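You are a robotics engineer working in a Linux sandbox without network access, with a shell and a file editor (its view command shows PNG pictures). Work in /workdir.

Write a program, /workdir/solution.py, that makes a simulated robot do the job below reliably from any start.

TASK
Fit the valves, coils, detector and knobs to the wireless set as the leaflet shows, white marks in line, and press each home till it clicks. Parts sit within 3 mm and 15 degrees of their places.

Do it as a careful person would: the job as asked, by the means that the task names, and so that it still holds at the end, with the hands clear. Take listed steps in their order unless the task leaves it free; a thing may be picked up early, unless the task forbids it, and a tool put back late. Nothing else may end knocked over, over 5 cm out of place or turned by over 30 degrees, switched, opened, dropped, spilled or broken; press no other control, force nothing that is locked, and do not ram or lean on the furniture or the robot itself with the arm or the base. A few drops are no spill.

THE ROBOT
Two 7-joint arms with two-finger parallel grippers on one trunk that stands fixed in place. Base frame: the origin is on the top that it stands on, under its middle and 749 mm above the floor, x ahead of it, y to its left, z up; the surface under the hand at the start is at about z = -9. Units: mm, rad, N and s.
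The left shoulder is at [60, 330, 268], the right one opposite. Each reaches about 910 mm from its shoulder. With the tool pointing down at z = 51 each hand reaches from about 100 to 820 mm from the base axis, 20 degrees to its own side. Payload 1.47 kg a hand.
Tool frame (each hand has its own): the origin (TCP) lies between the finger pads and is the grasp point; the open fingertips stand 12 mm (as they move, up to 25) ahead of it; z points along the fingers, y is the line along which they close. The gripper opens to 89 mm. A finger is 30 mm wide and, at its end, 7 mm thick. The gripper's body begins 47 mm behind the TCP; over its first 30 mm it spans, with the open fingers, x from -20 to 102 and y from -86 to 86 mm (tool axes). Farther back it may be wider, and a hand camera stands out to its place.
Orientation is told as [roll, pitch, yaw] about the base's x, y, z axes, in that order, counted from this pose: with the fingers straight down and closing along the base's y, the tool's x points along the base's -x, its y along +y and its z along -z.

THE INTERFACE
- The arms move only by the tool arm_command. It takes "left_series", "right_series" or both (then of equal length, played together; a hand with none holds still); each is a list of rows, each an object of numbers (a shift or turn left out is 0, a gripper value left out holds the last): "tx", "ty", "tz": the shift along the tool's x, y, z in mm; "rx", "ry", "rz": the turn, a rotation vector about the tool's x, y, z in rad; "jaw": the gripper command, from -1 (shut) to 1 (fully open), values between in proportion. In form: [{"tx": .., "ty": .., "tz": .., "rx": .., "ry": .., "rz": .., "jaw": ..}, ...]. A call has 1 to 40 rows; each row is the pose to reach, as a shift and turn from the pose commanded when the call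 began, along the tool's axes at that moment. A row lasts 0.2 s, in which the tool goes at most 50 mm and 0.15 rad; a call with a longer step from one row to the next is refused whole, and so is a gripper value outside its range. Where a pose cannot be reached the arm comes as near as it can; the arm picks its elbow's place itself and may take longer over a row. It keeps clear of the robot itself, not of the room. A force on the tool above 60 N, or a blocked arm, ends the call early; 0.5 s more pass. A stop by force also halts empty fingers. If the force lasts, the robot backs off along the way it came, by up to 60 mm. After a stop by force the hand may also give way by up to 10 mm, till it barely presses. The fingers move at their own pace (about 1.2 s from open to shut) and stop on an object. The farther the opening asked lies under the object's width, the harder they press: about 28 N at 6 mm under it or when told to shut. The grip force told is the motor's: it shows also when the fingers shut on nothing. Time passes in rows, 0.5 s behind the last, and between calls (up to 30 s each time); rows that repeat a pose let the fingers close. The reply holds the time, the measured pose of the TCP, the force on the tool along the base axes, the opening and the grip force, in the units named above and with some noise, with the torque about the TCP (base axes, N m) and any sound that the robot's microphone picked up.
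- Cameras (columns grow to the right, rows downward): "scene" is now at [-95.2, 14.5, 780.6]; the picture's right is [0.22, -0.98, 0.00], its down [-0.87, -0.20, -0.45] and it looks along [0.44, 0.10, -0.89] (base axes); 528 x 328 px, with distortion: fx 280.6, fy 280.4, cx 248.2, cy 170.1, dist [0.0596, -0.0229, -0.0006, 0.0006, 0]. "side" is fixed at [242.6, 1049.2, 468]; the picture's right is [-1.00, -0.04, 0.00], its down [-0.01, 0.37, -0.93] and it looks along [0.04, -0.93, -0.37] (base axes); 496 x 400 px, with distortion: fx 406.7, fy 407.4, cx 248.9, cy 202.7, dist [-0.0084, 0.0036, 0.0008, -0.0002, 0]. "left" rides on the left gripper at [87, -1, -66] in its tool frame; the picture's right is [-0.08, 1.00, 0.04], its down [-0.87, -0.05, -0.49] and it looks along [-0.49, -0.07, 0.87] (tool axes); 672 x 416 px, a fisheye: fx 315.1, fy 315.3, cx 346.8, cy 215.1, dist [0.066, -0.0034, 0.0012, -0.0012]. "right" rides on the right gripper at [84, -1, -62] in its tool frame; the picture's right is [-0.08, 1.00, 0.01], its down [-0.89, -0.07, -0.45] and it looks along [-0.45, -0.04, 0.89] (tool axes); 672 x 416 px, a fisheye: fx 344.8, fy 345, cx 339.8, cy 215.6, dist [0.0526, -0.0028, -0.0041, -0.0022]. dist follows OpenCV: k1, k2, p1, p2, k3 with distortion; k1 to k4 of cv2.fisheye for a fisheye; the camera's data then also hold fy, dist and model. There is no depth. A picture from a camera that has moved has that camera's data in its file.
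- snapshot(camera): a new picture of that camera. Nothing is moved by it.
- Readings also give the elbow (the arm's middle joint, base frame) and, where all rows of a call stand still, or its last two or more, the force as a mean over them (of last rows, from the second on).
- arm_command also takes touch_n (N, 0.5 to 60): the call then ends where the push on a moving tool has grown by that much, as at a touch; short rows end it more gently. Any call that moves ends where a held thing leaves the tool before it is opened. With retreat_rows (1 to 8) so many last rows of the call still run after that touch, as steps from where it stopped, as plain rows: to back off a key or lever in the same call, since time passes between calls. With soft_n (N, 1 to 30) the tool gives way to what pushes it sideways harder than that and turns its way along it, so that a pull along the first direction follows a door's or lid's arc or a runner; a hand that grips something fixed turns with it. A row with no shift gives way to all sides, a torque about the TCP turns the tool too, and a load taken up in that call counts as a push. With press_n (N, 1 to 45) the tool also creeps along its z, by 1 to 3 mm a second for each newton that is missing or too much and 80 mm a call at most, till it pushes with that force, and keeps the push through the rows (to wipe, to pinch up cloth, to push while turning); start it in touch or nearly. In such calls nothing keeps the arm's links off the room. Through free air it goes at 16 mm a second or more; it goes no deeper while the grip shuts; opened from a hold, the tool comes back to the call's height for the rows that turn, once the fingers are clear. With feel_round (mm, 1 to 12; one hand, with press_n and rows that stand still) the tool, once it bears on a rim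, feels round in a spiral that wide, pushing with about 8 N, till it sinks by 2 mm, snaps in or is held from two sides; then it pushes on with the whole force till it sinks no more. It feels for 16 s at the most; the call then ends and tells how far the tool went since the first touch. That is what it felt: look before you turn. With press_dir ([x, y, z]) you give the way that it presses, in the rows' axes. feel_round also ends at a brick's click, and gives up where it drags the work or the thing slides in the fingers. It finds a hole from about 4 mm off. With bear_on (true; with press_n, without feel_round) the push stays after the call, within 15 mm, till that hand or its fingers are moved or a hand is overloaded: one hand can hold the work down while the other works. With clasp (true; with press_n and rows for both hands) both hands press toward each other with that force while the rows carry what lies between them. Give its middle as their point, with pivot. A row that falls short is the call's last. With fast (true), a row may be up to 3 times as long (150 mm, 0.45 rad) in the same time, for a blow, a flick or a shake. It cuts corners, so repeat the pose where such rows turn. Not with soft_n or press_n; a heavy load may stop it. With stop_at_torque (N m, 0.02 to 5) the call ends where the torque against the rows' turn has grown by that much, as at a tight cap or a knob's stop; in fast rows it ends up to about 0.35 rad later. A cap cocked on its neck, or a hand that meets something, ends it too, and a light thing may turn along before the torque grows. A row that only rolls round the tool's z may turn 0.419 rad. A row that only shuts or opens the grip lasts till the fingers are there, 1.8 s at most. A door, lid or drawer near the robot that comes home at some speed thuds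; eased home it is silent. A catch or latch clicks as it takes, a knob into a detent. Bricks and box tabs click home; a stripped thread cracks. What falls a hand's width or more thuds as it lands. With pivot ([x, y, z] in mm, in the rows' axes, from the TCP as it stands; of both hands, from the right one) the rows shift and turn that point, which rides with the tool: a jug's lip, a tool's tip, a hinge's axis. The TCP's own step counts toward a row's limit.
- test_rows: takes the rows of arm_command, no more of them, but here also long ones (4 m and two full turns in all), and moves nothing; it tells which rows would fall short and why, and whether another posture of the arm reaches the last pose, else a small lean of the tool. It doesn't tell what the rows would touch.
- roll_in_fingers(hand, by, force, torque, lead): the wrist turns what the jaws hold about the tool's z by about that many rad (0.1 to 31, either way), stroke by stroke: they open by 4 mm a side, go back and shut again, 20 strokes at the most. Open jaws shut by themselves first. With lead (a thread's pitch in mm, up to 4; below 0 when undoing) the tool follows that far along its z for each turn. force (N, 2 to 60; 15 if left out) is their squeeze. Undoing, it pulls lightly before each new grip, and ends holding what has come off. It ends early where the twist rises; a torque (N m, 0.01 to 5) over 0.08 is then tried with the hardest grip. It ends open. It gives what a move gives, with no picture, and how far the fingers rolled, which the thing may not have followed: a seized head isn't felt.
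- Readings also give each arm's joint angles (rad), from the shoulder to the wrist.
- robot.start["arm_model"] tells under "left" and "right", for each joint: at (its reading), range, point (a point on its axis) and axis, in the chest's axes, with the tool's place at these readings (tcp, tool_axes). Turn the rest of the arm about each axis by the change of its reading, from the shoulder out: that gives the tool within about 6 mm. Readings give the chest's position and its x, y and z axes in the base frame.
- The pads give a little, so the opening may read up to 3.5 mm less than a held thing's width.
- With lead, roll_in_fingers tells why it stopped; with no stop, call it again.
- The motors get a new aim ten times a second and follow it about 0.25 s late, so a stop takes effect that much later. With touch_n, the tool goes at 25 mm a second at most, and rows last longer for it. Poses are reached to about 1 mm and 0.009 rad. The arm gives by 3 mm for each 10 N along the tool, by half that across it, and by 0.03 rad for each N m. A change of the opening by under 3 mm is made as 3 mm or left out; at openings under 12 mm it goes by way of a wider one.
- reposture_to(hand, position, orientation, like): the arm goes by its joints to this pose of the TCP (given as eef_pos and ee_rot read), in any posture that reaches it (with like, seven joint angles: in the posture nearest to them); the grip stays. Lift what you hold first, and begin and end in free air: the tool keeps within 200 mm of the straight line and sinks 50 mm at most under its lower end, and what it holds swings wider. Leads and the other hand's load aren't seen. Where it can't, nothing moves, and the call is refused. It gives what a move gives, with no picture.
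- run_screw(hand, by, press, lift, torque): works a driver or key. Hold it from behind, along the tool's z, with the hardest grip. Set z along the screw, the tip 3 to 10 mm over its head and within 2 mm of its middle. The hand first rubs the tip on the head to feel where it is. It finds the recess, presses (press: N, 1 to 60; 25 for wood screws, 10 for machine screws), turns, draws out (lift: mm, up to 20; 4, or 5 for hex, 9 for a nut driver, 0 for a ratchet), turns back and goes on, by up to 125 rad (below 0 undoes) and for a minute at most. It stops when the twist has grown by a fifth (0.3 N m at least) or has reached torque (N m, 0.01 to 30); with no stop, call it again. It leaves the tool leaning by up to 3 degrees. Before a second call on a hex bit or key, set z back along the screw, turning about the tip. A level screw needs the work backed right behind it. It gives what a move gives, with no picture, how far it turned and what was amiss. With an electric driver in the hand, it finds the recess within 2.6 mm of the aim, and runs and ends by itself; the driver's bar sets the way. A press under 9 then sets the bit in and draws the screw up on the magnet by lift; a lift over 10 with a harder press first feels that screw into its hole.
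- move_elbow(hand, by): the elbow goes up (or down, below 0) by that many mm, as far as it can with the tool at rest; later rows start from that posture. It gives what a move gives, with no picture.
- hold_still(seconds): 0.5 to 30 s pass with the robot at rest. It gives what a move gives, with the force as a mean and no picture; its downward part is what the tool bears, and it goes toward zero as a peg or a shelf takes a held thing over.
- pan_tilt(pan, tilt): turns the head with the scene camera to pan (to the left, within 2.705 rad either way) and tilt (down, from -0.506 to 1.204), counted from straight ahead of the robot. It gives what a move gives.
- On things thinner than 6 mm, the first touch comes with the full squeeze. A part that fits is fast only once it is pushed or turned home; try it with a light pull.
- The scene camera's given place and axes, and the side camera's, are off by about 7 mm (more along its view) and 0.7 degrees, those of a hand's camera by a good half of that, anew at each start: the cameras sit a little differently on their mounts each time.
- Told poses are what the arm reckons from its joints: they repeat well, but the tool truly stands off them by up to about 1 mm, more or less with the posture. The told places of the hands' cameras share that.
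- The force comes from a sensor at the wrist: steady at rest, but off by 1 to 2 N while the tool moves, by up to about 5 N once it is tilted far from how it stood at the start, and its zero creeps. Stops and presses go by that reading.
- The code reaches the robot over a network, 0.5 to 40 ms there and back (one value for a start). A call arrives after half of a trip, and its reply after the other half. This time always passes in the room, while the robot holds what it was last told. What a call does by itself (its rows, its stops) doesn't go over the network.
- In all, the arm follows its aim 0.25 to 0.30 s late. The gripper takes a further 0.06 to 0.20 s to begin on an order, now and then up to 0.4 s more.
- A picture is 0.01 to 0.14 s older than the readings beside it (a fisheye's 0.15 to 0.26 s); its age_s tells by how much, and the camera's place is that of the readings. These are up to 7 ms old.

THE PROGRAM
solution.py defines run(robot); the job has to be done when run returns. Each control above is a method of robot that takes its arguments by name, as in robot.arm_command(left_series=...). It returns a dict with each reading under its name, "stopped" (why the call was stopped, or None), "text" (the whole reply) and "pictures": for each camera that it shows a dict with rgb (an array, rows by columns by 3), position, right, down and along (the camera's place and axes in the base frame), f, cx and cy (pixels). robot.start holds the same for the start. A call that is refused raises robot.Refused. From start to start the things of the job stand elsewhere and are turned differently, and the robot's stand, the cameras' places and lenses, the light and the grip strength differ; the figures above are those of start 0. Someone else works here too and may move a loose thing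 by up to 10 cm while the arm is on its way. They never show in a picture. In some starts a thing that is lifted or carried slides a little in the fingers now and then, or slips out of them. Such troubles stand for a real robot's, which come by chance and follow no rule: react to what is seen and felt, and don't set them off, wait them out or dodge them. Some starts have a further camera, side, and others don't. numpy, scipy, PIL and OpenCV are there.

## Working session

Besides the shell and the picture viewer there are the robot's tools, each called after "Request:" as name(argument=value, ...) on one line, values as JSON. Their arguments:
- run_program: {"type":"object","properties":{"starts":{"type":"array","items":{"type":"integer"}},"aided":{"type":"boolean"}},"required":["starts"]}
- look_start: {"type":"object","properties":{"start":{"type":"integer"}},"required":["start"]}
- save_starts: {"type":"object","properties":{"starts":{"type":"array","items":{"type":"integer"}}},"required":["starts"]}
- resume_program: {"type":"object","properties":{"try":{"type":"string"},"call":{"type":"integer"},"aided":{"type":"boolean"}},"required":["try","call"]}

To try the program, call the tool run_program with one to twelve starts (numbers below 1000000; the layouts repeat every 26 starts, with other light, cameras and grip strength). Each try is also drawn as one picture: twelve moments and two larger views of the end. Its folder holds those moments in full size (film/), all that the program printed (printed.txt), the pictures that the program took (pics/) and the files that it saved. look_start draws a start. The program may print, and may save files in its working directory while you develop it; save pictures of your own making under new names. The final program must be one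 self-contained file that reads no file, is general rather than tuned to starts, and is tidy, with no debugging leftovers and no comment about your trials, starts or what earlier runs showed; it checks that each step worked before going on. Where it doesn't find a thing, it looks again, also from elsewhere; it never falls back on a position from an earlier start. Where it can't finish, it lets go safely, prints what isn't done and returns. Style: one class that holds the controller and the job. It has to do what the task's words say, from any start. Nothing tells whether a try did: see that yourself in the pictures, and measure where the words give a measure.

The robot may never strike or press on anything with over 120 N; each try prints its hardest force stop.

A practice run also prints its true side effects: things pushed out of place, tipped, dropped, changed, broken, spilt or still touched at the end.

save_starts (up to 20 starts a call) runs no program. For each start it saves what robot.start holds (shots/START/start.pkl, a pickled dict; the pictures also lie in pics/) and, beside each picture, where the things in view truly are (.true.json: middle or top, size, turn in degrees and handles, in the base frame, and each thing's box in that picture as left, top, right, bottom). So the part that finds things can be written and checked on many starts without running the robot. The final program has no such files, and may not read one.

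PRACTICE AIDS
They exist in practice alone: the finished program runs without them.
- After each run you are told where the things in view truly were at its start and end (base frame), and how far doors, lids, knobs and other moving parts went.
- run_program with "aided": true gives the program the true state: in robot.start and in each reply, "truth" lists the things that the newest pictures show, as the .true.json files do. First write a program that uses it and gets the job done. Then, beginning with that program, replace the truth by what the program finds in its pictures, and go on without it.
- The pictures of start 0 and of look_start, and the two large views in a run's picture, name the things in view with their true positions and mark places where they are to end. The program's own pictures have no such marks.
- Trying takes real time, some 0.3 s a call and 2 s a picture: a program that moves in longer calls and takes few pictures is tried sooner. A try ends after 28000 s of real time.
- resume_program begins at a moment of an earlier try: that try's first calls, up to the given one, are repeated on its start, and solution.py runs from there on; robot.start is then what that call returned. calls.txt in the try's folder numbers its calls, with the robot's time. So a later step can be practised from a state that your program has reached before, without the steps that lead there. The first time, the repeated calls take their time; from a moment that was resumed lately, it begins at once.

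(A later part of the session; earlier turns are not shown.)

```bash
cd /workdir; cat src/h_job.py
```

```text
    # ------------------------------------------------------------ handling a part

    def holds(self, hand, part, slack=np.inf):
        return abs(self.opening(hand) - part.width) < slack and self.reading[hand + "_gripper_force"] > 3

    def at_seat(self, part):
        distance, angle = apart(part.pose, self.seats(part))
        return bool(((distance < 3) & (angle < deg(15))).any())

    def take(self, part):
        """Finds a part and picks it up, or first drags it clear if it lies too close to something."""
        self.locate(part)
        if part.marked and stands(part):
            self.read_mark(part)
        plan = self.plan_transfer(part)
        keep(self, part)  # DEV
        if plan.cost > 18 + 9 * part.moves and self.drag(part):
            return
        if np.isinf(plan.cost):
            raise RuntimeError("no hand can take it where it lies")
        print("PLAN", part.name, plan.hand, plan.final, round(plan.cost, 1), plan.dbg, part.pose[:3, 3], plan.goal[:3, 3])  # DEV
        hand = plan.hand
        self.set_jaw(hand, part.width + 2 * PLAY)
        self.travel(hand, plan.over_part)
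        self.confirm(part, self.look(hand))
        tool = part.pose @ plan.grip
        self.move(hand, shift(40 * Z) @ tool, step=15)
        touched = self.move(hand, tool, step=8, touch_n=7)
        if apart(self.tool(hand), tool)[0] < 3.5:
            if touched:
                self.rise(hand, 1)
            self.set_jaw(hand, part.width - 9)
        if not self.holds(hand, part, slack=4.5):
            self.mishaps.append((hand, plan.over_part))
            part.missed_at.append(apply(part.pose, part.middle))
            self.set_jaw(hand, part.width + 2 * PLAY)
            raise RuntimeError("the fingers missed it")
        grip = inverse(self.tool(hand)) @ part.pose
        grip[1, 3] = inverse(plan.grip)[1, 3]
        self.held = Record(hand=hand, part=part, grip=grip)
        if part.astray and self.rise(hand, 12, step=2, touch_n=7):
            part.missed_at.append(apply(part.pose, part.middle))
            part.fitted = self.at_seat(part)
            self.let_go(part.pose)
            raise RuntimeError("it does not come away")
        self.rise(hand, LIFT, step=12)
        self.measure_grip(self.look(hand))

    def touch_top(self, part, points, move):
        """Sets the shut fingertips on one of some points so that they can go on by a move; gives the hand."""
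        tools, options = (shift(points)[:, None] @ fingertip_poses()).reshape(-1, 4, 4), []
        for hand in HANDS:
            balls, obstacles = hand_balls(0, 0, self.mount[hand]), self.obstacles(hand, part)
            cost, postures = self.reach(hand, tools, balls, obstacles, LIFT)
            for share in 0.5, 1:
                cost = np.maximum(cost, self.reach(hand, shift(share * move) @ tools, balls, obstacles)[0])
            options += zip(cost + 15 * (1 + tools[:, 2, 2]), [hand] * len(tools), postures, tools)
        cost, hand, posture, tool = min(options, key=lambda option: option[0])
        if np.isinf(cost):
            return None
        self.travel(hand, posture)
        self.set_jaw(hand, 0)
        self.move(hand, shift(15 * Z) @ tool, step=8, touch_n=4)
        self.move(hand, shift(-8 * Z) @ tool, step=1.5, touch_n=3)
        return hand

    def drag(self, part):
        """Draws a part nearer or into the open with the fingertips on top of it; tells if it could."""
        hull, points = apply(part.pose, part.hull), apply(part.pose, np.outer((14, part.waist), Z))
        points[:, 2] = hull[:, 2].max()
        angle, length = grid(circle(32), (30, 60, 100, 150, 220)).T
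        moves = length[:, None] * heading(angle + np.arctan2(*part.pose[1::-1, 2]))
        swept = np.array([self.room(part, hull + share * moves[:, None]).min(1) for share in np.linspace(0, 1, 12)])
        stretch = np.min([norm(points[1] + moves - arm.points[0]) for arm in self.arms.values()], 0)
        rolling = (part.kind == "valve") * abs(np.sin(angle))
        cost = (np.maximum(stretch, 720) - np.minimum(swept[-1], 90) + (0.3 + 2 * rolling) * length) / 40
        free = np.flatnonzero(swept.min(0) > np.minimum(swept[0], 4) - 2)
        if not len(free) or points[0, 2] > self.table + 55:
            return False
        cost[free] += self.onward_costs(part, shift(moves[free]) @ part.pose)
        for best in free[np.argsort(cost[free])[:16]]:
            hand = self.touch_top(part, points[:1 + (part.kind == "valve")], moves[best])
            if hand:
                say("drag", part.name, moves[best], round(cost[best], 1), self.aim[hand][:3, 2])  # DEV
                self.move(hand, shift(moves[best]) @ self.aim[hand], step=4, press_n=5,
                          press_dir=(-self.aim[hand][2, :3]).tolist())
                self.rise(hand, LIFT)
                part.pose, part.moves = shift(moves[best]) @ part.pose, part.moves + 0.3
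                return True
        return False

    def measure_grip(self, view):
        """Checks how the part lies in the fingers, and finds it anew if it has slid or swung in them."""
        held, part = self.held, self.held.part
        if not self.holds(held.hand, part):
            raise RuntimeError("it slipped out of the fingers")
        was = view.tool @ held.grip  # DEV
        pose = pose_in_hand(view, part, held.grip)
        if part.marked and stands(part):
            angle, plainness = mark_angle([view], part, pose, self.scale)
            print("  mark in hand", np.degrees(angle), plainness)  # DEV
            if plainness > 0.3 and (part.kind == "valve" or np.cos(angle) < 0.95):
                pose = pose @ turn(angle * Z)
        print("grip", (inverse(view.tool) @ pose - held.grip)[:3, 3], np.degrees(rotation_of(inverse(view.tool) @ pose @ inverse(held.grip))), off(part, pose))  # DEV
        dump("grip", view, part, was, pose, self.deck, self.scale)  # DEV
        held.grip = inverse(view.tool) @ pose

    def let_go(self, pose):
        """Opens the fingers on a part that now rests in a pose, and lifts them clear."""
        hand, part, self.held = self.held.hand, self.held.part, None
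        part.pose = pose
        self.set_jaw(hand, part.width + 2 * PLAY)
        self.rise(hand, LIFT, step=12)

    def deliver(self, part):
        """Carries the held part to its seat, or to a spot from which it can be taken better."""
        plan = self.plan_transfer(part)
        if np.isinf(plan.cost):
            raise RuntimeError("there is no place to bring it to")
        print("GOAL", part.name, plan.final, round(plan.cost, 1), plan.goal[:3, 3])  # DEV
        self.travel(plan.hand, plan.over_goal)
        view = self.look(plan.hand)
        self.measure_grip(view)
        if plan.final:
            self.insert(part, plan.hand, self.follow_set(view) @ plan.goal)
        else:
            self.set_down(part, plan.hand, plan.goal)

    def set_down(self, part, hand, goal):
        tool = goal @ inverse(self.held.grip)
        if self.move(hand, shift(8 * Z) @ tool, step=8, touch_n=5):
            self.furniture.append(obstacle("unknown", box(goal[:3, 3], np.full(3, 40))))
            raise RuntimeError("something lies where it was to be put down")
        self.move(hand, shift(-5 * Z) @ tool, step=1, touch_n=3)
        part.moves, part.misses, part.astray = part.moves + 1, 0, False
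        self.let_go(goal)

    def press(self, part, hand, home, idle):
        """Presses down ever harder, giving way sideways, till the part clicks or the fingers slide.

        Gives how far the tool has stayed above the height at which the part would be home.
        """
        for _ in range(30):
            force = self.force(hand) - idle
            left = self.tool(hand)[2, 3] - home
            if part.fitted or left < -4.5 or force[2] > (48 if left < 7 else 22):
                break
            if self.move(hand, shift(np.r_[0.15 * force[:2], -1.5]) @ self.aim[hand], rest=2):
                break
        say("PRESS", part.name, part.fitted, round(force[2]), round(left, 1)) if not part.fitted else print("PRESS", part.name, force, left)  # DEV
        self.move(hand, self.tool(hand), step=4)
        return left

    def line_up(self, hand, tool):
        """Brings the tool to a pose close by, making up for what the arm falls short."""
        for _ in range(3):
            self.move(hand, tool, step=4, rest=1)
            self.aim[hand] = self.tool(hand)
            if norm((self.aim[hand] - tool)[:2, 3]) < 0.5:
                break

    def feel_in(self, part, hand, tool):
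        """Sets the held part lightly on its seat, on one spot after another, till it sinks in."""
        for offset in probes() @ frame(tool[:3, 1], Z, 0)[:3, :2].T:
            self.line_up(hand, shift(offset + (part.entry + 4) * Z) @ tool)
            self.move(hand, shift(offset + (part.entry - 6) * Z) @ tool, step=1.5, touch_n=5)
            depth = part.entry + (tool - self.tool(hand))[2, 3]
            print("probe", offset[:2], round(depth, 1))  # DEV
            if depth > 3.5:
                return True
            self.rise(hand, 5, step=4)
            if depth < -3.5:
                break
        return False

    def insert(self, part, hand, goal):
        """Lines the held part up over its seat, feels it in and presses it home."""
        if part.kind == "valve":
            goal = goal @ turn(deg((0, 5, -5)[part.misses % 3]) * Z)
        self.move(hand, shift((part.entry + HOVER) * Z) @ goal @ inverse(self.held.grip), step=12, touch_n=7)
        view, idle = self.look(hand), self.force(hand)
        self.measure_grip(view)
        goal = self.follow_set(view) @ goal
        tool = goal @ inverse(self.held.grip)
        left = self.press(part, hand, tool[2, 3], idle) if self.feel_in(part, hand, tool) else part.entry
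        if left > 7 and not part.fitted:
            part.misses += 1
            raise RuntimeError("it did not find its way in")
        part.seated = True
        self.let_go(goal)

    def press_from_above(self, part):
        """Presses a part that sits in its seat but has not clicked, with the shut fingertips."""
        part.seated, part.astray = False, True
        top = apply(part.pose, part.hull[:, 2].max() * Z)
        hand = self.touch_top(part, [top], np.zeros(3))
        if not hand:
            raise RuntimeError("no hand can press it")
        fingertips = apply(self.tool(hand), grid((-15, 15), (-7, 7), [tip_ahead(0)]))[:, 2].min()
        self.press(part, hand, self.tool(hand)[2, 3] + top[2] - fingertips, self.force(hand))
        self.rise(hand, LIFT)
        if not part.fitted:
            raise RuntimeError("it does not click")

    def floor_under(self, part, pose):
        """The pose in which a part comes to lie if it sinks straight down from a pose."""
        height = max((floor.height for floor in self.floors() if distance_to(floor.sides, pose[:2, 3]) < 10),
                     default=self.table)
        return shift((height - apply(pose, part.hull)[:, 2].min()) * Z) @ pose

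    def back_off(self):
        """After a failed step: gives up a part that has left the fingers, and lifts a low hand."""
        held = self.held
        if held and not self.holds(held.hand, held.part):
            held.part.astray = True
            self.let_go(self.floor_under(held.part, self.tool(held.hand) @ held.grip))
        for hand in HANDS:
            if self.tool(hand)[2, 3] < 180:
                self.rise(hand, 40, step=12)

    def put_away(self):
        """Lowers the held part till it rests on something, and lets it go."""
        hand, part, grip = self.held.hand, self.held.part, self.held.grip
        self.move(hand, self.floor_under(part, self.tool(hand) @ grip) @ inverse(grip), step=8, touch_n=4)
        part.astray = True
        self.let_go(self.tool(hand) @ grip)

    # ------------------------------------------------------------ the whole job

    def next_step(self, part):
        if self.held:
            self.deliver(part)
        elif part.seated:
            self.press_from_above(part)
        else:
            self.take(part)

    def fit_part(self, part):
        """Takes one step after another with a part till it has clicked home, or leaves it be."""
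        for _ in range(16):
            if part.fitted:
                break
            try:
                self.next_step(part)
            except LookupError as trouble:
                say("LOST", part.name, repr(trouble)[:90])  # DEV
                part.trouble = trouble
                break
            except (RuntimeError, ValueError, self.robot.Refused) as trouble:
                say("TROUBLE", part.name, str(trouble)[:90] if isinstance(trouble, RuntimeError) else _tb.format_exc()[-600:])  # DEV
                self.troubles = getattr(self, "troubles", 0) + 1  # DEV
                part.trouble = trouble
                self.back_off()
                assert self.troubles < 14, "stuck"  # DEV
        if self.held:
            self.put_away()

    def withdraw(self):
        """Parks the arms; one that finds no way there is lifted clear."""
        for hand in HANDS:
            try:
                self.park(hand)
            except RuntimeError:
                self.rise(hand, 60)

    def run(self):
        try:
            self.take_stock()
            for part in 2 * self.parts:
                self.fit_part(part)
        except (RuntimeError, self.robot.Refused) as trouble:
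            print(f"The job is not done: {trouble}.")
        self.withdraw()
        for part in self.parts:
            if not part.fitted:
                print(f"The {part.name} is not fitted: {part.trouble}.")
                say("NOT FITTED", part.name)  # DEV


def run(robot):
    WirelessSetJob(robot).run()
```

```bash
cd /workdir; cat src/b1_things.py
```

```text
# ---------------------------------------------------------------- the things, at nominal size

# Lightness, red over green and yellow over blue, as logarithms against the table top.
TONE_AXES = np.float32([[0.3, 0.3, 0.3], [0.9, -0.9, 0], [0.5, 0.5, -1]])
TONES = {"white": (0.4, 0, -0.1), "black": (-0.82, 0, -0.1), "deck": (-0.55, 0, -0.12),
         "red": (-0.5, 0.85, 0.4), "yellow": (-0.25, 0.1, 1.15), "green": (-0.5, -0.7, -0.05),
         "blue": (-0.38, -0.35, -0.92), "orange": (-0.35, 0.45, 0.62), "purple": (-0.5, 0.24, -0.55),
         "brown": (-0.52, 0.27, 0.24), "wood": (-0.07, 0.15, 0.3), "brass": (-0.25, 0.15, 0.55),
         "glass": (-0.18, 0, 0), "mirror": (-0.3, 0, -0.05), "metal": (-0.35, -0.02, -0.1),
         "tube": (-0.08, 0, -0.1), "hole": (-0.7, 0, 0)}
VALVE_SOCKETS = {"red": (-56, 44, 0), "yellow": (6, 44, 0), "green": (68, 44, 0), "blue": (130, 44, 0)}
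PLUG_SOCKETS = {"white": (-56, -36, 12.7), "purple": (-125, -36, 12.7), "orange": (-125, 44, 12.7)}
DIALS = (14, -38, 0), (130, -38, 0)
SMALL_SHAFT = (72, -38, 0)
COIL_RADII = {"purple": 23, "orange": 29}
DECK_HEIGHT = 66.8


def solid(material, points, edged=True, hides=True):
    """A convex piece of a thing: edged if its outline shows, hides if it covers what is behind."""
    return Record(material=material, points=points, edged=edged,
                  faces=faces_of(points) if hides else None)


def mark(material, points):
    return solid(material, points, hides=False)


def scaled(model, scale):
    return [solid(piece.material, piece.points * scale, piece.edged, piece.faces is not None)
            for piece in model]


def set_model():
    """The set, from the middle of its deck, with y towards the row of valves."""
    model = [solid("deck", box((0, 0, -0.3), (336, 166, 0.2)), edged=False, hides=False)]
    for colour, at in VALVE_SOCKETS.items():
        model += [mark(colour, lathe([(24.5, 0.2)], at)),
                  solid("black", lathe([(18, 0), (18, 16.2)], at, sides=16), edged=False),
                  mark("white", lathe([(18.5, 16.7)], at)), mark("black", lathe([(15.4, 16.8)], at)),
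                  mark("white", box(at - 23.2 * Y + 0.4 * Z, (2.6, 13.9, 0)))]
    for colour, at in PLUG_SOCKETS.items():
        pin = 16 if colour == "white" else 9
        model.append(solid(colour, box(at - 6.35 * Z, (2 * pin + 22, 22, 12.7), 0.5)))
        model += [mark("black", lathe([(2.25, 0.05)], at + x * X, sides=12)) for x in (-pin, pin)]
    for at in DIALS:
        model.append(mark("white", np.array([(0, 23.45, 0), (-4.3, 32.2, 0), (4.3, 32.2, 0)]) + at))
        model += [mark("white", apply(turn(deg(angle) * Z), box(26 * Y, (1.2, 4.3, 0))) + at)
                  for angle in range(-120, 121, 15) if angle]
    return model


def pins(half_span):
    return [solid("brass", lathe([(2, 0), (2, -10), (1.2, -12)], x * X, sides=12))
            for x in (-half_span, half_span)]


def tuning_knob_model():
    return [solid("black", lathe([(22, 0), (22, 3), (20.5, 4.6), (14, 5.7)])),
            solid("black", lathe([(13.6, 5.5), (13.6, 23), (12.8, 24)])),
            mark("white", box((0, 6, 24.2), (2.6, 9.5, 0))),
            mark("white", box((0, 18.2, 5.6), (2.6, 8.1, 0)))]


def small_knob_model():
    return [solid("brown", lathe([(12, 0), (12, 21.4), (8, 23.4)])), mark("black", lathe([(3.2, -0.1)]))]


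def detector_model():
    posts = [solid("brass", box((x, 0, 23.5), (5, 16, 19), 0.8)) for x in (-17.5, 17.5)]
    tube = solid("tube", lathe([(7, -15), (7, 15)], 24 * Z, axis=0, sides=12), edged=False)
    return [solid("black", box(7 * Z, (50, 18, 14), 0.8)), tube] + posts + pins(16)


def coil_model(colour, radius):
    middle, half = (radius + 12) * Z, 6 + radius / 15
    ring = [(radius - 0.6, -half), (radius, 1 - half), (radius, half - 1), (radius - 0.6, half)]
    holes = [mark("hole", lathe([(radius - 12, 1.01 * y)], middle, axis=1)) for y in (-half, half)]
    return [solid(colour, lathe(ring, middle, axis=1)),
            solid("black", box(7 * Z, (34, 18, 14), 0.8))] + holes + pins(9)


def valve_model(colour):
    bulb = [(13.3, 30), (17.5, 54), (18, 60), (17.8, 66), (15.6, 73), (13, 77), (8, 81), (2, 83)]
    return [solid(colour, lathe([(13.3, 0), (14.8, 1.5), (14.8, 30)])),
            solid("mirror", lathe(bulb[4:], sides=24), edged=False),
            solid("metal", lathe([(6.8, 43), (6.8, 69)], sides=12)),
            mark("glass", lathe(bulb, sides=24))]


def resting(hull, tilt, turns, height=0.0):
    """Poses in which a thing rests at a height, so tilted, with its middle over the origin."""
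    tipped = turn(deg(tilt) * X)
    points = apply(tipped, hull)
    foot = np.r_[(points.min(0) + points.max(0))[:2] / 2, points[:, 2].min() - height]
    return turn(np.outer(turns, Z)) @ shift(-foot) @ tipped


def make_thing(name, model, scale, rests, **more):
    model = scaled(model, scale)
    points = np.concatenate([piece.points for piece in model])
    outward = unit(grid(*[(-1, -0.4, 0, 0.4, 1)] * 3))
    hull = points[np.unique((points @ outward.T).argmax(0))]
    return Record(name=name, model=model, hull=hull, middle=(hull.min(0) + hull.max(0)) / 2,
                  rests=[resting(hull, *rest) for rest in rests], pose=None, **more)


def stands(thing):
    return thing.pose[2, 2] > 0.9


def make_blocks(scale):
    turns = circle(30) / 2
    return [make_thing("valve block", [solid("wood", box(0, (125, 130, 12)))], scale, [(0, turns)]),
            make_thing("coil block", [solid("wood", box(0, (150, 80, 20)))], scale,
                       [(0, turns), (90, turns)])]


def grips_for(model, width, waist, sides, leans, bites, twists=(0,)):
    """Tool poses in a part's frame that grip its waist, and a cost for how poor a grip each is."""
    lean, twist, bite, slide = grid(deg(leans), deg(twists), bites, (-10, -5, 0, 5, 10)).T[..., None]
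    tip = tip_ahead(width)
    poses = (shift(waist * Z) @ turn(twist * Y) @ turn(lean * X) @ frame(X, -Z, 0)
             @ shift(slide * X + (bite - tip) * Z))
    pads = grid(np.linspace(-15, 15, 7), (-width / 2 - 2, width / 2 + 2), tip - np.arange(0, 30, 5))
    palm = grid((-18, 0, 18), (-20, 0, 20), [-45])
    points = apply(poses, np.r_[pads, palm])
    bodies = [faces_of(piece.points) for piece in model if np.ptp(piece.points, axis=0).min() > 0]
    free = np.all([distance_to(faces, points).min(1) > 1.5 for faces in bodies], 0)
    cost = 0.004 * slide ** 2 + 0.03 * (max(bites) - bite) ** 2 + abs(twist)
    poses = turn(np.outer(circle(sides), Z))[:, None] @ poses[free]
    return Record(poses=poses.reshape(-1, 4, 4), cost=np.tile(cost[free, 0], sides))


def fingertip_poses():
    """Tool poses in which the shut fingertips touch the origin from above."""
    leans = turn(deg(grid((0, -20, 20), (0, -20, 20, -40, 40, -55, 55), [0])))
    poses = (frame(heading(circle(12)), -Z, 0)[:, None] @ leans).reshape(-1, 4, 4)
    return poses @ shift(np.sign(poses[:, 2, :3].round(2)) * (15, 7, tip_ahead(0)))


def probes():
    """Spots round the aim at which to feel for a seat: across and along the line in which the fingers close."""
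    spots = grid(range(-4, 5), range(-2, 3)) @ [[1.7, 0], [0.85, 1.5]]
    return spots[np.argsort(norm(spots * (1, 1.6)), kind="stable")[:21]]


def varied(grips, cost, count=10):
    """Indices of the cheapest grips, no two of them turned alike."""
    order = np.argsort(cost)[:np.isfinite(cost).sum()]
    first = np.unique((20 * grips[order, :3, :3]).round().astype(int), axis=0, return_index=True)[1]
    return order[np.sort(first)[:count]]


def make_parts(scale):
    """The parts in the leaflet's order, each with its seat on the deck and how deep it enters."""
    def part(name, model, rests, seat, entry, width, waist, *ways):
        kind = name.split()[1]
        thing = make_thing(name, model, scale, rests, kind=kind, seat=shift(scale * np.array(seat)),
                           entry=scale * entry, width=scale * width, waist=scale * waist,
                           fitted=False, seated=False, astray=False, moves=0, misses=0, missed_at=[],
                           trouble="it came loose or was not reached",
                           marked=kind == "valve" or name == "tuning knob")
        thing.grips = grips_for(thing.model, thing.width, thing.waist, *ways)
        return thing

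    upright = [(0, [0])]
    in_block = [(0, circle(12) / 2, 8 * scale)]
    knob_ways = 12, (-55, -45, -30, -15, 0, 15, 30, 45, 55), (-1, 1, 3, 5, 7)
    plug_ways = 2, (-120, -90, -70, -55, -45, -35, -25, 0, 25, 55, 70, 90, 120), (4, 7, 10)
    valve_ways = 24, (-115, -90, -70, -55, -40, -25, 0, 25, 45, 70, 90, 115), (3, 7, 11)
    parts = [part("tuning knob", tuning_knob_model(), [(0, circle(18)), (110, circle(18))], at + Z, 13.3, 27, 16, *knob_ways)
             for at in DIALS]
    parts += [part("small knob", small_knob_model(), upright + [(90, circle(12))], SMALL_SHAFT + Z, 13.3, 24, 14, *knob_ways),
              part("crystal detector", detector_model(), [(90, circle(24))] + in_block,
                   PLUG_SOCKETS["white"], 12, 40, 26, *plug_ways)]
    parts += [part(colour + " coil", coil_model(colour, radius), [(91.2, circle(24))] + in_block,
                   PLUG_SOCKETS[colour], 12, 2 * radius, radius + 12, *plug_ways, (0, -25, 25, -50, 50))
              for colour, radius in COIL_RADII.items()]
    return parts + [part(colour + " valve", valve_model(colour), [(87, circle(24))] + upright, at, 16.7,
                         36, 61, *valve_ways) for colour, at in VALVE_SOCKETS.items()]
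```

```bash
cd /workdir; cat src/e_motion.py; cat src/c_arm.py
```

```text
class WirelessSetJob:
    """The controller and the job. A step that fails raises RuntimeError."""

    def __init__(self, robot):
        self.robot = robot
        self.reading = robot.start
        self.arms = {hand: make_arm(robot.start, hand) for hand in HANDS}
        self.aim = {hand: self.tool(hand) for hand in HANDS}
        self.told_mount = {hand: inverse(self.tool(hand)) @ camera_pose(self.picture(hand))
                           for hand in HANDS}
        self.mount = dict(self.told_mount)
        self.random = np.random.default_rng(1)
        self.table = -5.0
        self.scale = 1.0
        self.deck = self.top = self.plan = None
        self.mishaps = []
        self.furniture = []
        self.parts = []
        self.views = []
        self.held = None

    # ------------------------------------------------------------ readings and calls

    def tool(self, hand):
        pose = shift(self.reading[hand + "_eef_pos"])
        pose[:3, :3] = Rotation.from_euler("xyz", self.reading[hand + "_ee_rot"]).as_matrix()
        return pose @ FINGERS_DOWN

    def posture(self, hand):
        return np.array(self.reading[hand + "_joint angles"])

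    def opening(self, hand):
        return float(np.clip(self.reading[hand + "_gripper_width"], 0, FULL_OPENING))

    def picture(self, camera):
        return self.robot.snapshot(camera=camera)["pictures"][camera]

    def force(self, hand):
        return np.array(self.reading.get(hand + "_mean force", self.reading[hand + "_contact_force"]))

    def call(self, control, **arguments):
        """Uses a control, keeps its readings and listens; returns why it stopped early, if it did."""
        self.reading = getattr(self.robot, control)(**arguments)
        hands = np.array([self.tool(hand) for hand in HANDS])
        for sound in self.reading.get("heard", "").split(", "):
            home = sound in ("snap", "click")
            parts = [part for part in self.parts if part.fitted != home]
            if parts and (home or sound == "pop"):
                min(parts, key=lambda part: norm((self.deck @ part.seat - hands)[:, :2, 3]).min()).fitted = home
        return self.reading["stopped"]

    def series(self, hand, poses):
        change = inverse(self.aim[hand]) @ poses
        rows = np.c_[change[:, :3, 3], rotation_of(change)].tolist()
        return {hand + "_series": [dict(zip(("tx", "ty", "tz", "rx", "ry", "rz"), row)) for row in rows]}

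    def follow(self, hand, poses, **options):
        """Leads the tool through some poses; returns why it stopped early, if it did."""
        stopped = self.call("arm_command", **self.series(hand, poses), **options)
        distance, angle = apart(self.tool(hand), poses[-1])
        strayed = max(distance, 100 * angle) > 3 + 1.2 * norm(self.force(hand))
        self.aim[hand] = self.tool(hand) if stopped or strayed or "press_n" in options else poses[-1]
        return stopped

    def move(self, hand, pose, step=40.0, rest=0, **options):
        """Moves the tool along a straight line and lets it rest there for so many rows."""
        change = inverse(self.aim[hand]) @ pose
        way, rotation = change[:3, 3], rotation_of(change)
        count = int(min(max(norm(way) / step, norm(rotation) / 0.12), 34)) + 1
        done = np.minimum(np.arange(1, count + rest + 1) / count, 1)[:, None]
        return self.follow(hand, self.aim[hand] @ shift(done * way) @ turn(done * rotation), **options)

    def rise(self, hand, height, **options):
        return self.move(hand, shift(height * Z) @ self.aim[hand], **options)

    def set_jaw(self, hand, opening):
        jaw = float(np.clip(2 * opening / FULL_OPENING - 1, -1, 1))
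        if self.call("arm_command", **{hand + "_series": [{"jaw": jaw}] * 2}):
            self.aim[hand] = self.tool(hand)

    # ------------------------------------------------------------ keeping clear

    def obstacles(self, hand, without=None):
        """All that this hand has to keep clear of while the other arm is parked."""
        other = OTHER[hand]
        places = forward(self.arms[other], PARKED[None])[1][0]
        found = trunk_obstacles(self.arms, self.reading["head pan, tilt"][0], berth=22)
        found.append(obstacle(other, capsule(places[1] - 60 * Z, places[3], 140)))
        found += self.furniture
        return found + [obstacle(part.name, apply(part.pose, part.hull)) for part in self.parts
                        if part.pose is not None and part is not without]

    def hand_cost(self, poses, balls, obstacles, margin=1.0):
        middles = apply(poses, balls[:, :3])
        cost = crowding(middles, balls[:, 3], balls[:, 4], obstacles, margin)
        lowest = (middles[..., 2] - 1.1 * balls[:, 3]).min(1)
        return np.where(lowest < self.table + margin, np.inf, cost)

    def link_cost(self, hand, postures, obstacles, margin=1.0):
        """A cost for how near the links come to things; infinite where they would touch."""
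        middles, radii, comfort = link_balls(*forward(self.arms[hand], postures)[1:])
        cost = crowding(middles, radii, comfort, [thing for thing in obstacles if thing.name != hand], margin)
        return np.where((middles[..., 2] - radii).min(1) < self.table + 10, np.inf, cost)

    def posture_cost(self, hand, postures):
        """A cost for awkward postures; infinite where the arm would meet itself or reach backward."""
        arm = self.arms[hand]
        tool, places, axes = forward(arm, postures)
        middles, radii, _ = link_balls(places, axes)
        wrist, camera = places[:, 5], (tool @ self.mount[hand])[:, None, :3, 3]
        from_column = norm((wrist - arm.points[0])[:, :2])
        room = np.minimum(postures - arm.limits[0], arm.limits[1] - postures)
        cost = 2 * (np.clip(1 - room / 0.2, 0, 1) ** 2).sum(1)
        cost += 3 * np.clip([-0.7, 0.9, 0.4] - postures[:, 1::2], 0, 0.8).sum(1)
        cost += 0.3 * postures[:, 2] ** 2 + 0.1 * postures[:, 4] ** 2
        cost += np.clip([170 - from_column, 50 - wrist[:, 0]], 0, None).sum(0) / 20
        for failed_hand, failed in self.mishaps:
            cost += 3 * (failed_hand == hand) * np.exp(-(norm(postures - failed) / 0.5) ** 2)
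        cramped = (from_column < 125) | (wrist[:, 0] < -20) | (postures[:, 3] > 2.95)
        return np.where(cramped | ((norm(middles - camera) - radii).min(1) < 25), np.inf, cost)

    def arm_cost(self, hand, postures, obstacles, margin=1.0):
        return self.link_cost(hand, postures, obstacles, margin) + self.posture_cost(hand, postures)

    def reach(self, hand, poses, balls, obstacles, above=0.0, margin=1.0):
        """For each pose a cost, and the posture that high above it from which to go down."""
        cost = self.hand_cost(poses, balls, obstacles, margin)
        postures = np.zeros((len(poses), 7))
        free = np.flatnonzero(np.isfinite(cost))
        if len(free):
            arm, tries = self.arms[hand], 3
            low = np.repeat(poses[free], tries, 0)
            found, good = solve_arm(arm, low, stock_seeds(arm, poses[free], tries), 10, 6)
            extra = np.where(good, self.arm_cost(hand, found, obstacles, margin), np.inf)
            best = extra.reshape(-1, tries).argmin(1) + tries * np.arange(len(free))
            found, extra = found[best], extra[best]
            if above:
                high = shift(above * Z) @ poses[free]
                found, good = solve_arm(arm, high, found, 4)
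                extra = np.where(good, np.maximum(extra, self.arm_cost(hand, found, obstacles, margin)), np.inf)
                extra += 3 * np.isinf(self.hand_cost(shift(2 * RUNG * Z) @ high, balls, obstacles, margin))
                cost[free] = np.maximum(cost[free], self.hand_cost(high, balls, obstacles, margin))
            cost[free] += extra
            postures[free] = found
        return cost, postures

    def balls_for(self, hand, part):
        """The gripper as it closes on a part or lets it go."""
        return hand_balls(part.width + 2 * PLAY, part.width, self.mount[hand])

    def balls_now(self, hand):
        """The gripper as it is now, with what it holds."""
        balls = hand_balls(self.opening(hand), self.opening(hand), self.mount[hand])
        if self.held and self.held.hand == hand:
            load = apply(self.held.grip, self.held.part.hull)
            balls = np.r_[balls, np.c_[load, np.tile([0, 5], (len(load), 1))]]
        return balls

    # ------------------------------------------------------------ travelling

    def way_is_free(self, hand, a, b, balls, obstacles, least):
        """Whether the arm keeps so far clear between two postures, and farther away from its ends."""
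        postures = np.linspace(a, b, int(max(abs(b - a) * [40, 40, 30, 30, 20, 20, 8])) + 3)
        poses = forward(self.arms[hand], postures)[0]
        gone = norm(postures[:, None] - [a, b]).min(1)
        margin = np.minimum(least + 70 * gone, 38)
        return (poses[:, 2, 3].max() < 580 and poses[:, 0, 3].min() > poses[[0, -1], 0, 3].min(initial=0) - 30
                and np.isfinite(self.hand_cost(poses, balls, obstacles, margin)).all()
                and np.isfinite(self.link_cost(hand, postures, obstacles, margin / 2)).all()
                and np.isfinite(self.posture_cost(hand, postures))[gone > 0.2].all())

    def ladder(self, hand, posture, balls, obstacles):
        """A posture and those straight above it, as far as the tool is free to rise."""
        arm, rungs = self.arms[hand], [posture]
        pose = forward(arm, posture[None])[0]
        while len(rungs) < 8 and pose[0, 2, 3] < 480:
            pose = shift(RUNG * Z) @ pose
            found, good = solve_arm(arm, pose, rungs[-1:], 5)
            cost = self.hand_cost(pose, balls, obstacles, -2) + self.link_cost(hand, found, obstacles, -6)
            if not good[0] or np.isinf(cost[0]):
                break
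            rungs.append(found[0])
        return rungs

    def routes(self, hand, goal):
        """Yields free routes to a posture, each as a height to rise and postures to pass."""
        arm, obstacles, ends = self.arms[hand], self.obstacles(hand), (self.posture(hand), goal)
        balls = slimmed(self.balls_now(hand), forward(arm, np.array(ends))[0], obstacles)
        ladders = [self.ladder(hand, end, balls, obstacles) for end in ends]
        for least in 14, 0:
            trees = [[(RUNG * i, [rung]) for i, rung in enumerate(ladder)] for ladder in ladders]
            for (rise, a), (_, b) in sorted(itertools.product(*trees), key=lambda pair: pair[0][0] + pair[1][0]):
                if self.way_is_free(hand, a[0], b[0], balls, obstacles, least):
                    yield rise, b
            for spread in np.linspace(0.03, 0.5, 300):
                (rise, a), (drop, b) = (tree[self.random.integers(len(tree))] for tree in trees)
                via = a[-1] + self.random.random() * (b[-1] - a[-1])
                via[1:6] += self.random.random() * (PARKED - via)[1:6]
                via = np.clip(via + self.random.normal(0, spread, 7), *(arm.limits + [[0.1], [-0.1]]))
                if (not self.way_is_free(hand, via, via, balls, obstacles, 30)
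                        or self.posture_cost(hand, via[None])[0] > 2 + 10 * spread):
                    continue
                from_a, from_b = (self.way_is_free(hand, end[-1], via, balls, obstacles, least) for end in (a, b))
                if from_a and from_b:
                    yield rise, a[1:] + [via] + b[::-1]
                trees[0] += [(rise, a + [via])] * bool(from_a and len(a) < 10 * spread)
                trees[1] += [(drop, b + [via])] * bool(from_b and len(b) < 10 * spread)

    def glide(self, hand, goal):
        """Leads the tool along the way that it takes when the joints go evenly to a posture."""
        start = self.posture(hand)
        poses = forward(self.arms[hand], np.linspace(start, goal, int(abs(goal - start).sum() / 0.04) + 2))[0]
        for stretch in np.array_split(poses, len(poses) // 40 + 1):
            if "short by" in self.robot.test_rows(**self.series(hand, stretch))["text"]:
                return None
            stopped = self.follow(hand, stretch)
            if stopped:
                return stopped
        return None

    def swing(self, hand, goal):
        """Goes to a posture in hops in which the tool goes nearly straight; tells if it got there."""
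        postures = np.linspace(self.posture(hand), goal, 13)
        poses = forward(self.arms[hand], postures)[0]
        path = poses[:, :3, 3]
        bulge = norm(path - np.linspace(path[0], path[-1], 13)).max()
        if bulge > 110 or path[:, 2].min() < path[[0, -1], 2].min() - 30:
            if not self.swing(hand, postures[6]):
                return False
        try:
            stopped = self.call("reposture_to", hand=hand, position=path[-1].tolist(), like=goal.tolist(),
                                orientation=roll_pitch_yaw(poses[-1] @ FINGERS_DOWN).tolist())
        except self.robot.Refused:
            stopped = self.glide(hand, goal)
        self.aim[hand] = self.tool(hand)
        if stopped:
            raise RuntimeError(f"the {hand} arm {stopped}")
        return apart(self.tool(hand), poses[-1], 100 * X)[0] < 10

    def travel(self, hand, goal):
        """Brings an arm to a posture through free air."""
        if abs(goal - PARKED)[:6].max() > 0:
            self.park(OTHER[hand])
        pose = forward(self.arms[hand], goal[None])[0][0]
        for failures in range(4):
            height, postures = next(itertools.islice(self.routes(hand, goal), 2 * failures, None), (0, []))
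            if not postures:
                break
            if height:
                self.rise(hand, height)
            if all(self.swing(hand, posture) for posture in postures):
                if postures[-1] is not goal:
                    self.move(hand, pose, step=25)
                if apart(self.tool(hand), pose)[0] < 8:
                    return
                break
        self.mishaps.append((hand, goal))
        raise RuntimeError(f"the {hand} arm finds no way to its goal")

    def park(self, hand):
        now = self.posture(hand)
        if abs(now - PARKED)[:6].max() > 0.35:
            self.travel(hand, np.r_[PARKED[:6], np.clip(now[6], -2.8, 2.8)])

    def viewpoints(self, hand, target, ways, distance, rolls=circle(8)):
        """Costs and postures for seeing a target along each way, the picture turned by each roll."""
        ways, downs = np.repeat(unit(ways), len(rolls), 0), np.tile(heading(rolls), (len(ways), 1))
        cameras = frame(downs, ways, target - distance * ways) @ turn(deg(-8) * X)
        cost, postures = self.reach(hand, cameras @ inverse(self.mount[hand]), self.balls_now(hand),
                                    self.obstacles(hand), margin=15)
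        for thing in self.obstacles(hand):
            if distance_to(thing.faces, target) > 5:
                cost[hidden_by(thing.faces, target, cameras[:, :3, 3])] = np.inf
        return cost + 0.4 * abs(postures - self.posture(hand)).max(1), postures

# ---------------------------------------------------------------- the arms

def make_arm(start, hand):
    """An arm's joints, and a stock of natural postures from which to solve for a pose."""
    model, chest = start["arm_model"][hand], np.array(start["chest position"])
    axes = unit(model["axis"])
    tool = np.array(model["tool_axes"])
    arm = Record(at=np.array(model["at"]), limits=np.array(model["range"]).T, axes=axes,
                 spin=np.array([np.cross(np.eye(3), axis) for axis in axes]),
                 points=np.array(model["point"] + [model["tcp"]]) + chest,
                 tool=frame(tool[1], tool[2], 0)[:3, :3])
    stock = np.random.default_rng(0).uniform([-2.8, -1.0, -1.1, 0.4, -2.6, -1.5, 0],
                                             [2.8, 1.5, 1.1, 3.1, 2.6, 2.9, 0], (40000, 7))
    pose = forward(arm, stock)[0]
    useful = (pose[:, 2, 2] < 0.3) & (pose[:, 2, 3] > -60) & (pose[:, 2, 3] < 550)
    arm.stock, arm.index = stock[useful], cKDTree(posture_key(pose[useful]))
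    return arm


def posture_key(poses):
    return np.c_[apply(poses, -240 * Z), 200 * poses[:, :3, 2]]


def forward(arm, postures):
    """Tool poses, joint places and joint axes for an array of postures."""
    angles = (postures - arm.at)[..., None, None]
    rotation = np.tile(np.eye(3), (len(postures), 1, 1))
    places, axes = [np.tile(arm.points[0], (len(postures), 1))], []
    for j, spin in enumerate(arm.spin):
        axes.append(rotation @ arm.axes[j])
        rotation = rotation @ (np.eye(3) + np.sin(angles[:, j]) * spin
                               + (1 - np.cos(angles[:, j])) * (spin @ spin))
        places.append(places[-1] + rotation @ (arm.points[j + 1] - arm.points[j]))
    pose = shift(places.pop())
    pose[:, :3, :3] = rotation @ arm.tool
    return pose, np.stack(places, 1), np.stack(axes, 1)


def solve_arm(arm, poses, seeds, steps=8, relax=0):
    """Postures near the seeds that reach the poses, and which of them do.

    Over the first relax steps the spare joint eases towards an upright elbow and away
    from the joints' ends.
    """
    postures = np.array(seeds, float)
    low, high = arm.limits + [[0.03], [-0.03]]
    for step in range(steps + 1):
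        tool, places, axes = forward(arm, postures)
        error = np.c_[(poses - tool)[:, :3, 3] / 300, rotation_of(poses @ inverse(tool))]
        if step == steps:
            return postures, norm(error) < 0.003
        error *= np.minimum(1, 0.5 / (norm(error) + 1e-9))[:, None]
        columns = np.concatenate([np.cross(axes, tool[:, None, :3, 3] - places) / 300, axes], 2)
        jacobian = columns.transpose(0, 2, 1)
        ease = np.zeros_like(postures)
        if step < relax:
            ease = 0.7 * (np.clip(postures, low + 0.3, high - 0.3) - postures)
            ease -= postures * [0, 0, 0.25, 0, 0.05, 0, 0]
        rest = error[..., None] - jacobian @ ease[..., None]
        change = columns @ np.linalg.solve(jacobian @ columns + 1e-3 * np.eye(6), rest)
        postures = np.clip(postures + ease + change[..., 0], low, high)


def stock_seeds(arm, poses, count):
    """For each pose so many stock postures near it, the last joint rolled to suit."""
    seeds = arm.stock[arm.index.query(posture_key(poses), count)[1].ravel()]
    tool, _, axes = forward(arm, seeds)
    have, want = tool[:, :3, 0], np.repeat(poses[:, :3, 0], count, 0)
    seeds[:, 6] = np.arctan2((np.cross(have, want) * axes[:, 6]).sum(1), (have * want).sum(1))
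    return seeds


def tip_ahead(opening):
    """How far the fingertips stand ahead of the TCP: the fingers swing on 55 mm links."""
    return np.sqrt(55.0 ** 2 - (opening / 2 - 9.0) ** 2) - 30.0


def hand_balls(opening, closing_to, camera):
    """The gripper as rows of (x, y, z, radius, comfortable clearance) in the tool frame."""
    half, tip, knuckle = opening / 2, tip_ahead(closing_to), tip_ahead(opening)
    balls = []
    for side in (-1, 1):
        for x in (-15, -5, 5, 15):
            balls += [(x, side * y, z, 0, 5) for y, z in (
                (closing_to / 2 + 2, tip), (half, tip), (half + 7.5, knuckle),
                (half + 8.5, knuckle - 12), (half + 11, knuckle - 25), (half + 14, knuckle - 36))]
        for x in (-8, 8):
            balls += [(x, side * (half + 12), knuckle - 46, 10, 6),
                      (x, side * (half + 28), knuckle - 61, 14, 8),
                      (x, side * (half / 2 + 40), -72, 16, 8)]
        balls += [(0, side * 28, -69, 23, 10), (0, side * 26, -95, 33, 10), (0, side * 15, -125, 41, 12),
                  (-56, side * 15, -88, 6, 8), (-56, side * 15, -119, 6, 8)]
    balls += [(0, 0, -69, 23, 10), (-42, 0, -104, 20, 8), (0, 0, -165, 45, 15), (0, 0, -210, 47, 20),
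              (0, 0, -250, 50, 25)]
    housing = apply(camera, -10 * Z)
    balls += [(*housing, 24, 10), (*(housing + [35, 0, -140]) / 2, 16, 10)]
    return np.array(balls, float)


def link_balls(places, axes):
    """Middles, radii and comfortable clearances of balls that cover wrist, forearm and elbow."""
    shoulder, elbow, wrist = places[:, 1], places[:, 3], places[:, 5]
    back = axes[:, 4] * np.sign(((elbow - wrist) * axes[:, 4]).sum(1))[:, None]
    middles = [wrist + 32 * axes[:, 5], wrist - 32 * axes[:, 5], wrist + 70 * back,
               wrist + 140 * back, wrist + 210 * back, (wrist + 250 * back + elbow) / 2,
               elbow, (shoulder + elbow) / 2]
    return np.stack(middles, 1), np.array([50, 50, 68, 56, 56, 75, 85, 80.0]), np.full(8, 30.0)


def obstacle(name, points):
    return Record(name=name, points=points, faces=faces_of(points),
                  low=points.min(0), high=points.max(0))


def capsule(a, b, radius):
    ball = lathe(radius * heading(deg(np.arange(-75, 76, 30)))[:, :2], sides=12)
    return np.r_[ball + a, ball + b]


def trunk_obstacles(arms, pan, berth=0):
    """The post that carries the head and the columns under the shoulders, widened by a berth."""
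    post = [lathe([(58, -12), (58, 50)], sides=12), lathe([(38 + berth, 50), (38 + berth, 100)], sides=12),
            box((15, 0, 112), (130, 46, 34)), capsule((-10, 0, 140), (-140, 0, 780), 34 + berth)]
    found = [obstacle("post", apply(turn(pan * Z), points)) for points in post]
    for hand, arm in arms.items():
        shoulder = arm.points[0]
        foot = shoulder * [1, 1, 0]
        found += [obstacle(hand, points) for points in (
            box(foot - 10 * Z, (168, 124, 20)), lathe([(65, 0), (65, 14)], foot, sides=12),
            capsule(foot + 40 * Z, shoulder, 56 + berth), capsule(shoulder, shoulder, 65 + berth))]
    return found


def slimmed(balls, poses, obstacles):
    """The balls, made a little smaller where they would touch an obstacle in one of the poses."""
    room = np.min([distance_to(thing.faces, apply(poses, balls[:, :3])) for thing in obstacles], (0, 1))
    return np.c_[balls[:, :3], np.clip(room - 2, balls[:, 3] - 12, balls[:, 3]), balls[:, 4]]


def crowding(middles, radii, comfort, obstacles, margin):
    """A cost for how near each row of balls comes to the obstacles; infinite within margin."""
    slack = np.full(middles.shape[:2], np.inf)
    reach = (radii + comfort + np.max(margin))[:, None]
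    low, high = middles - reach, middles + reach
    row_low, row_high = low.min(1), high.max(1)
    for thing in obstacles:
        rows = np.flatnonzero(((row_low < thing.high) & (row_high > thing.low)).all(1))
        row, ball = np.nonzero(((low[rows] < thing.high) & (high[rows] > thing.low)).all(2))
        near = rows[row], ball
        slack[near] = np.minimum(slack[near], distance_to(thing.faces, middles[near]) - radii[ball])
    cost = (np.clip(1 - slack / comfort, 0, 1) ** 2).max(1)
    return np.where(slack.min(1) < margin, np.inf, 4 * cost)
```

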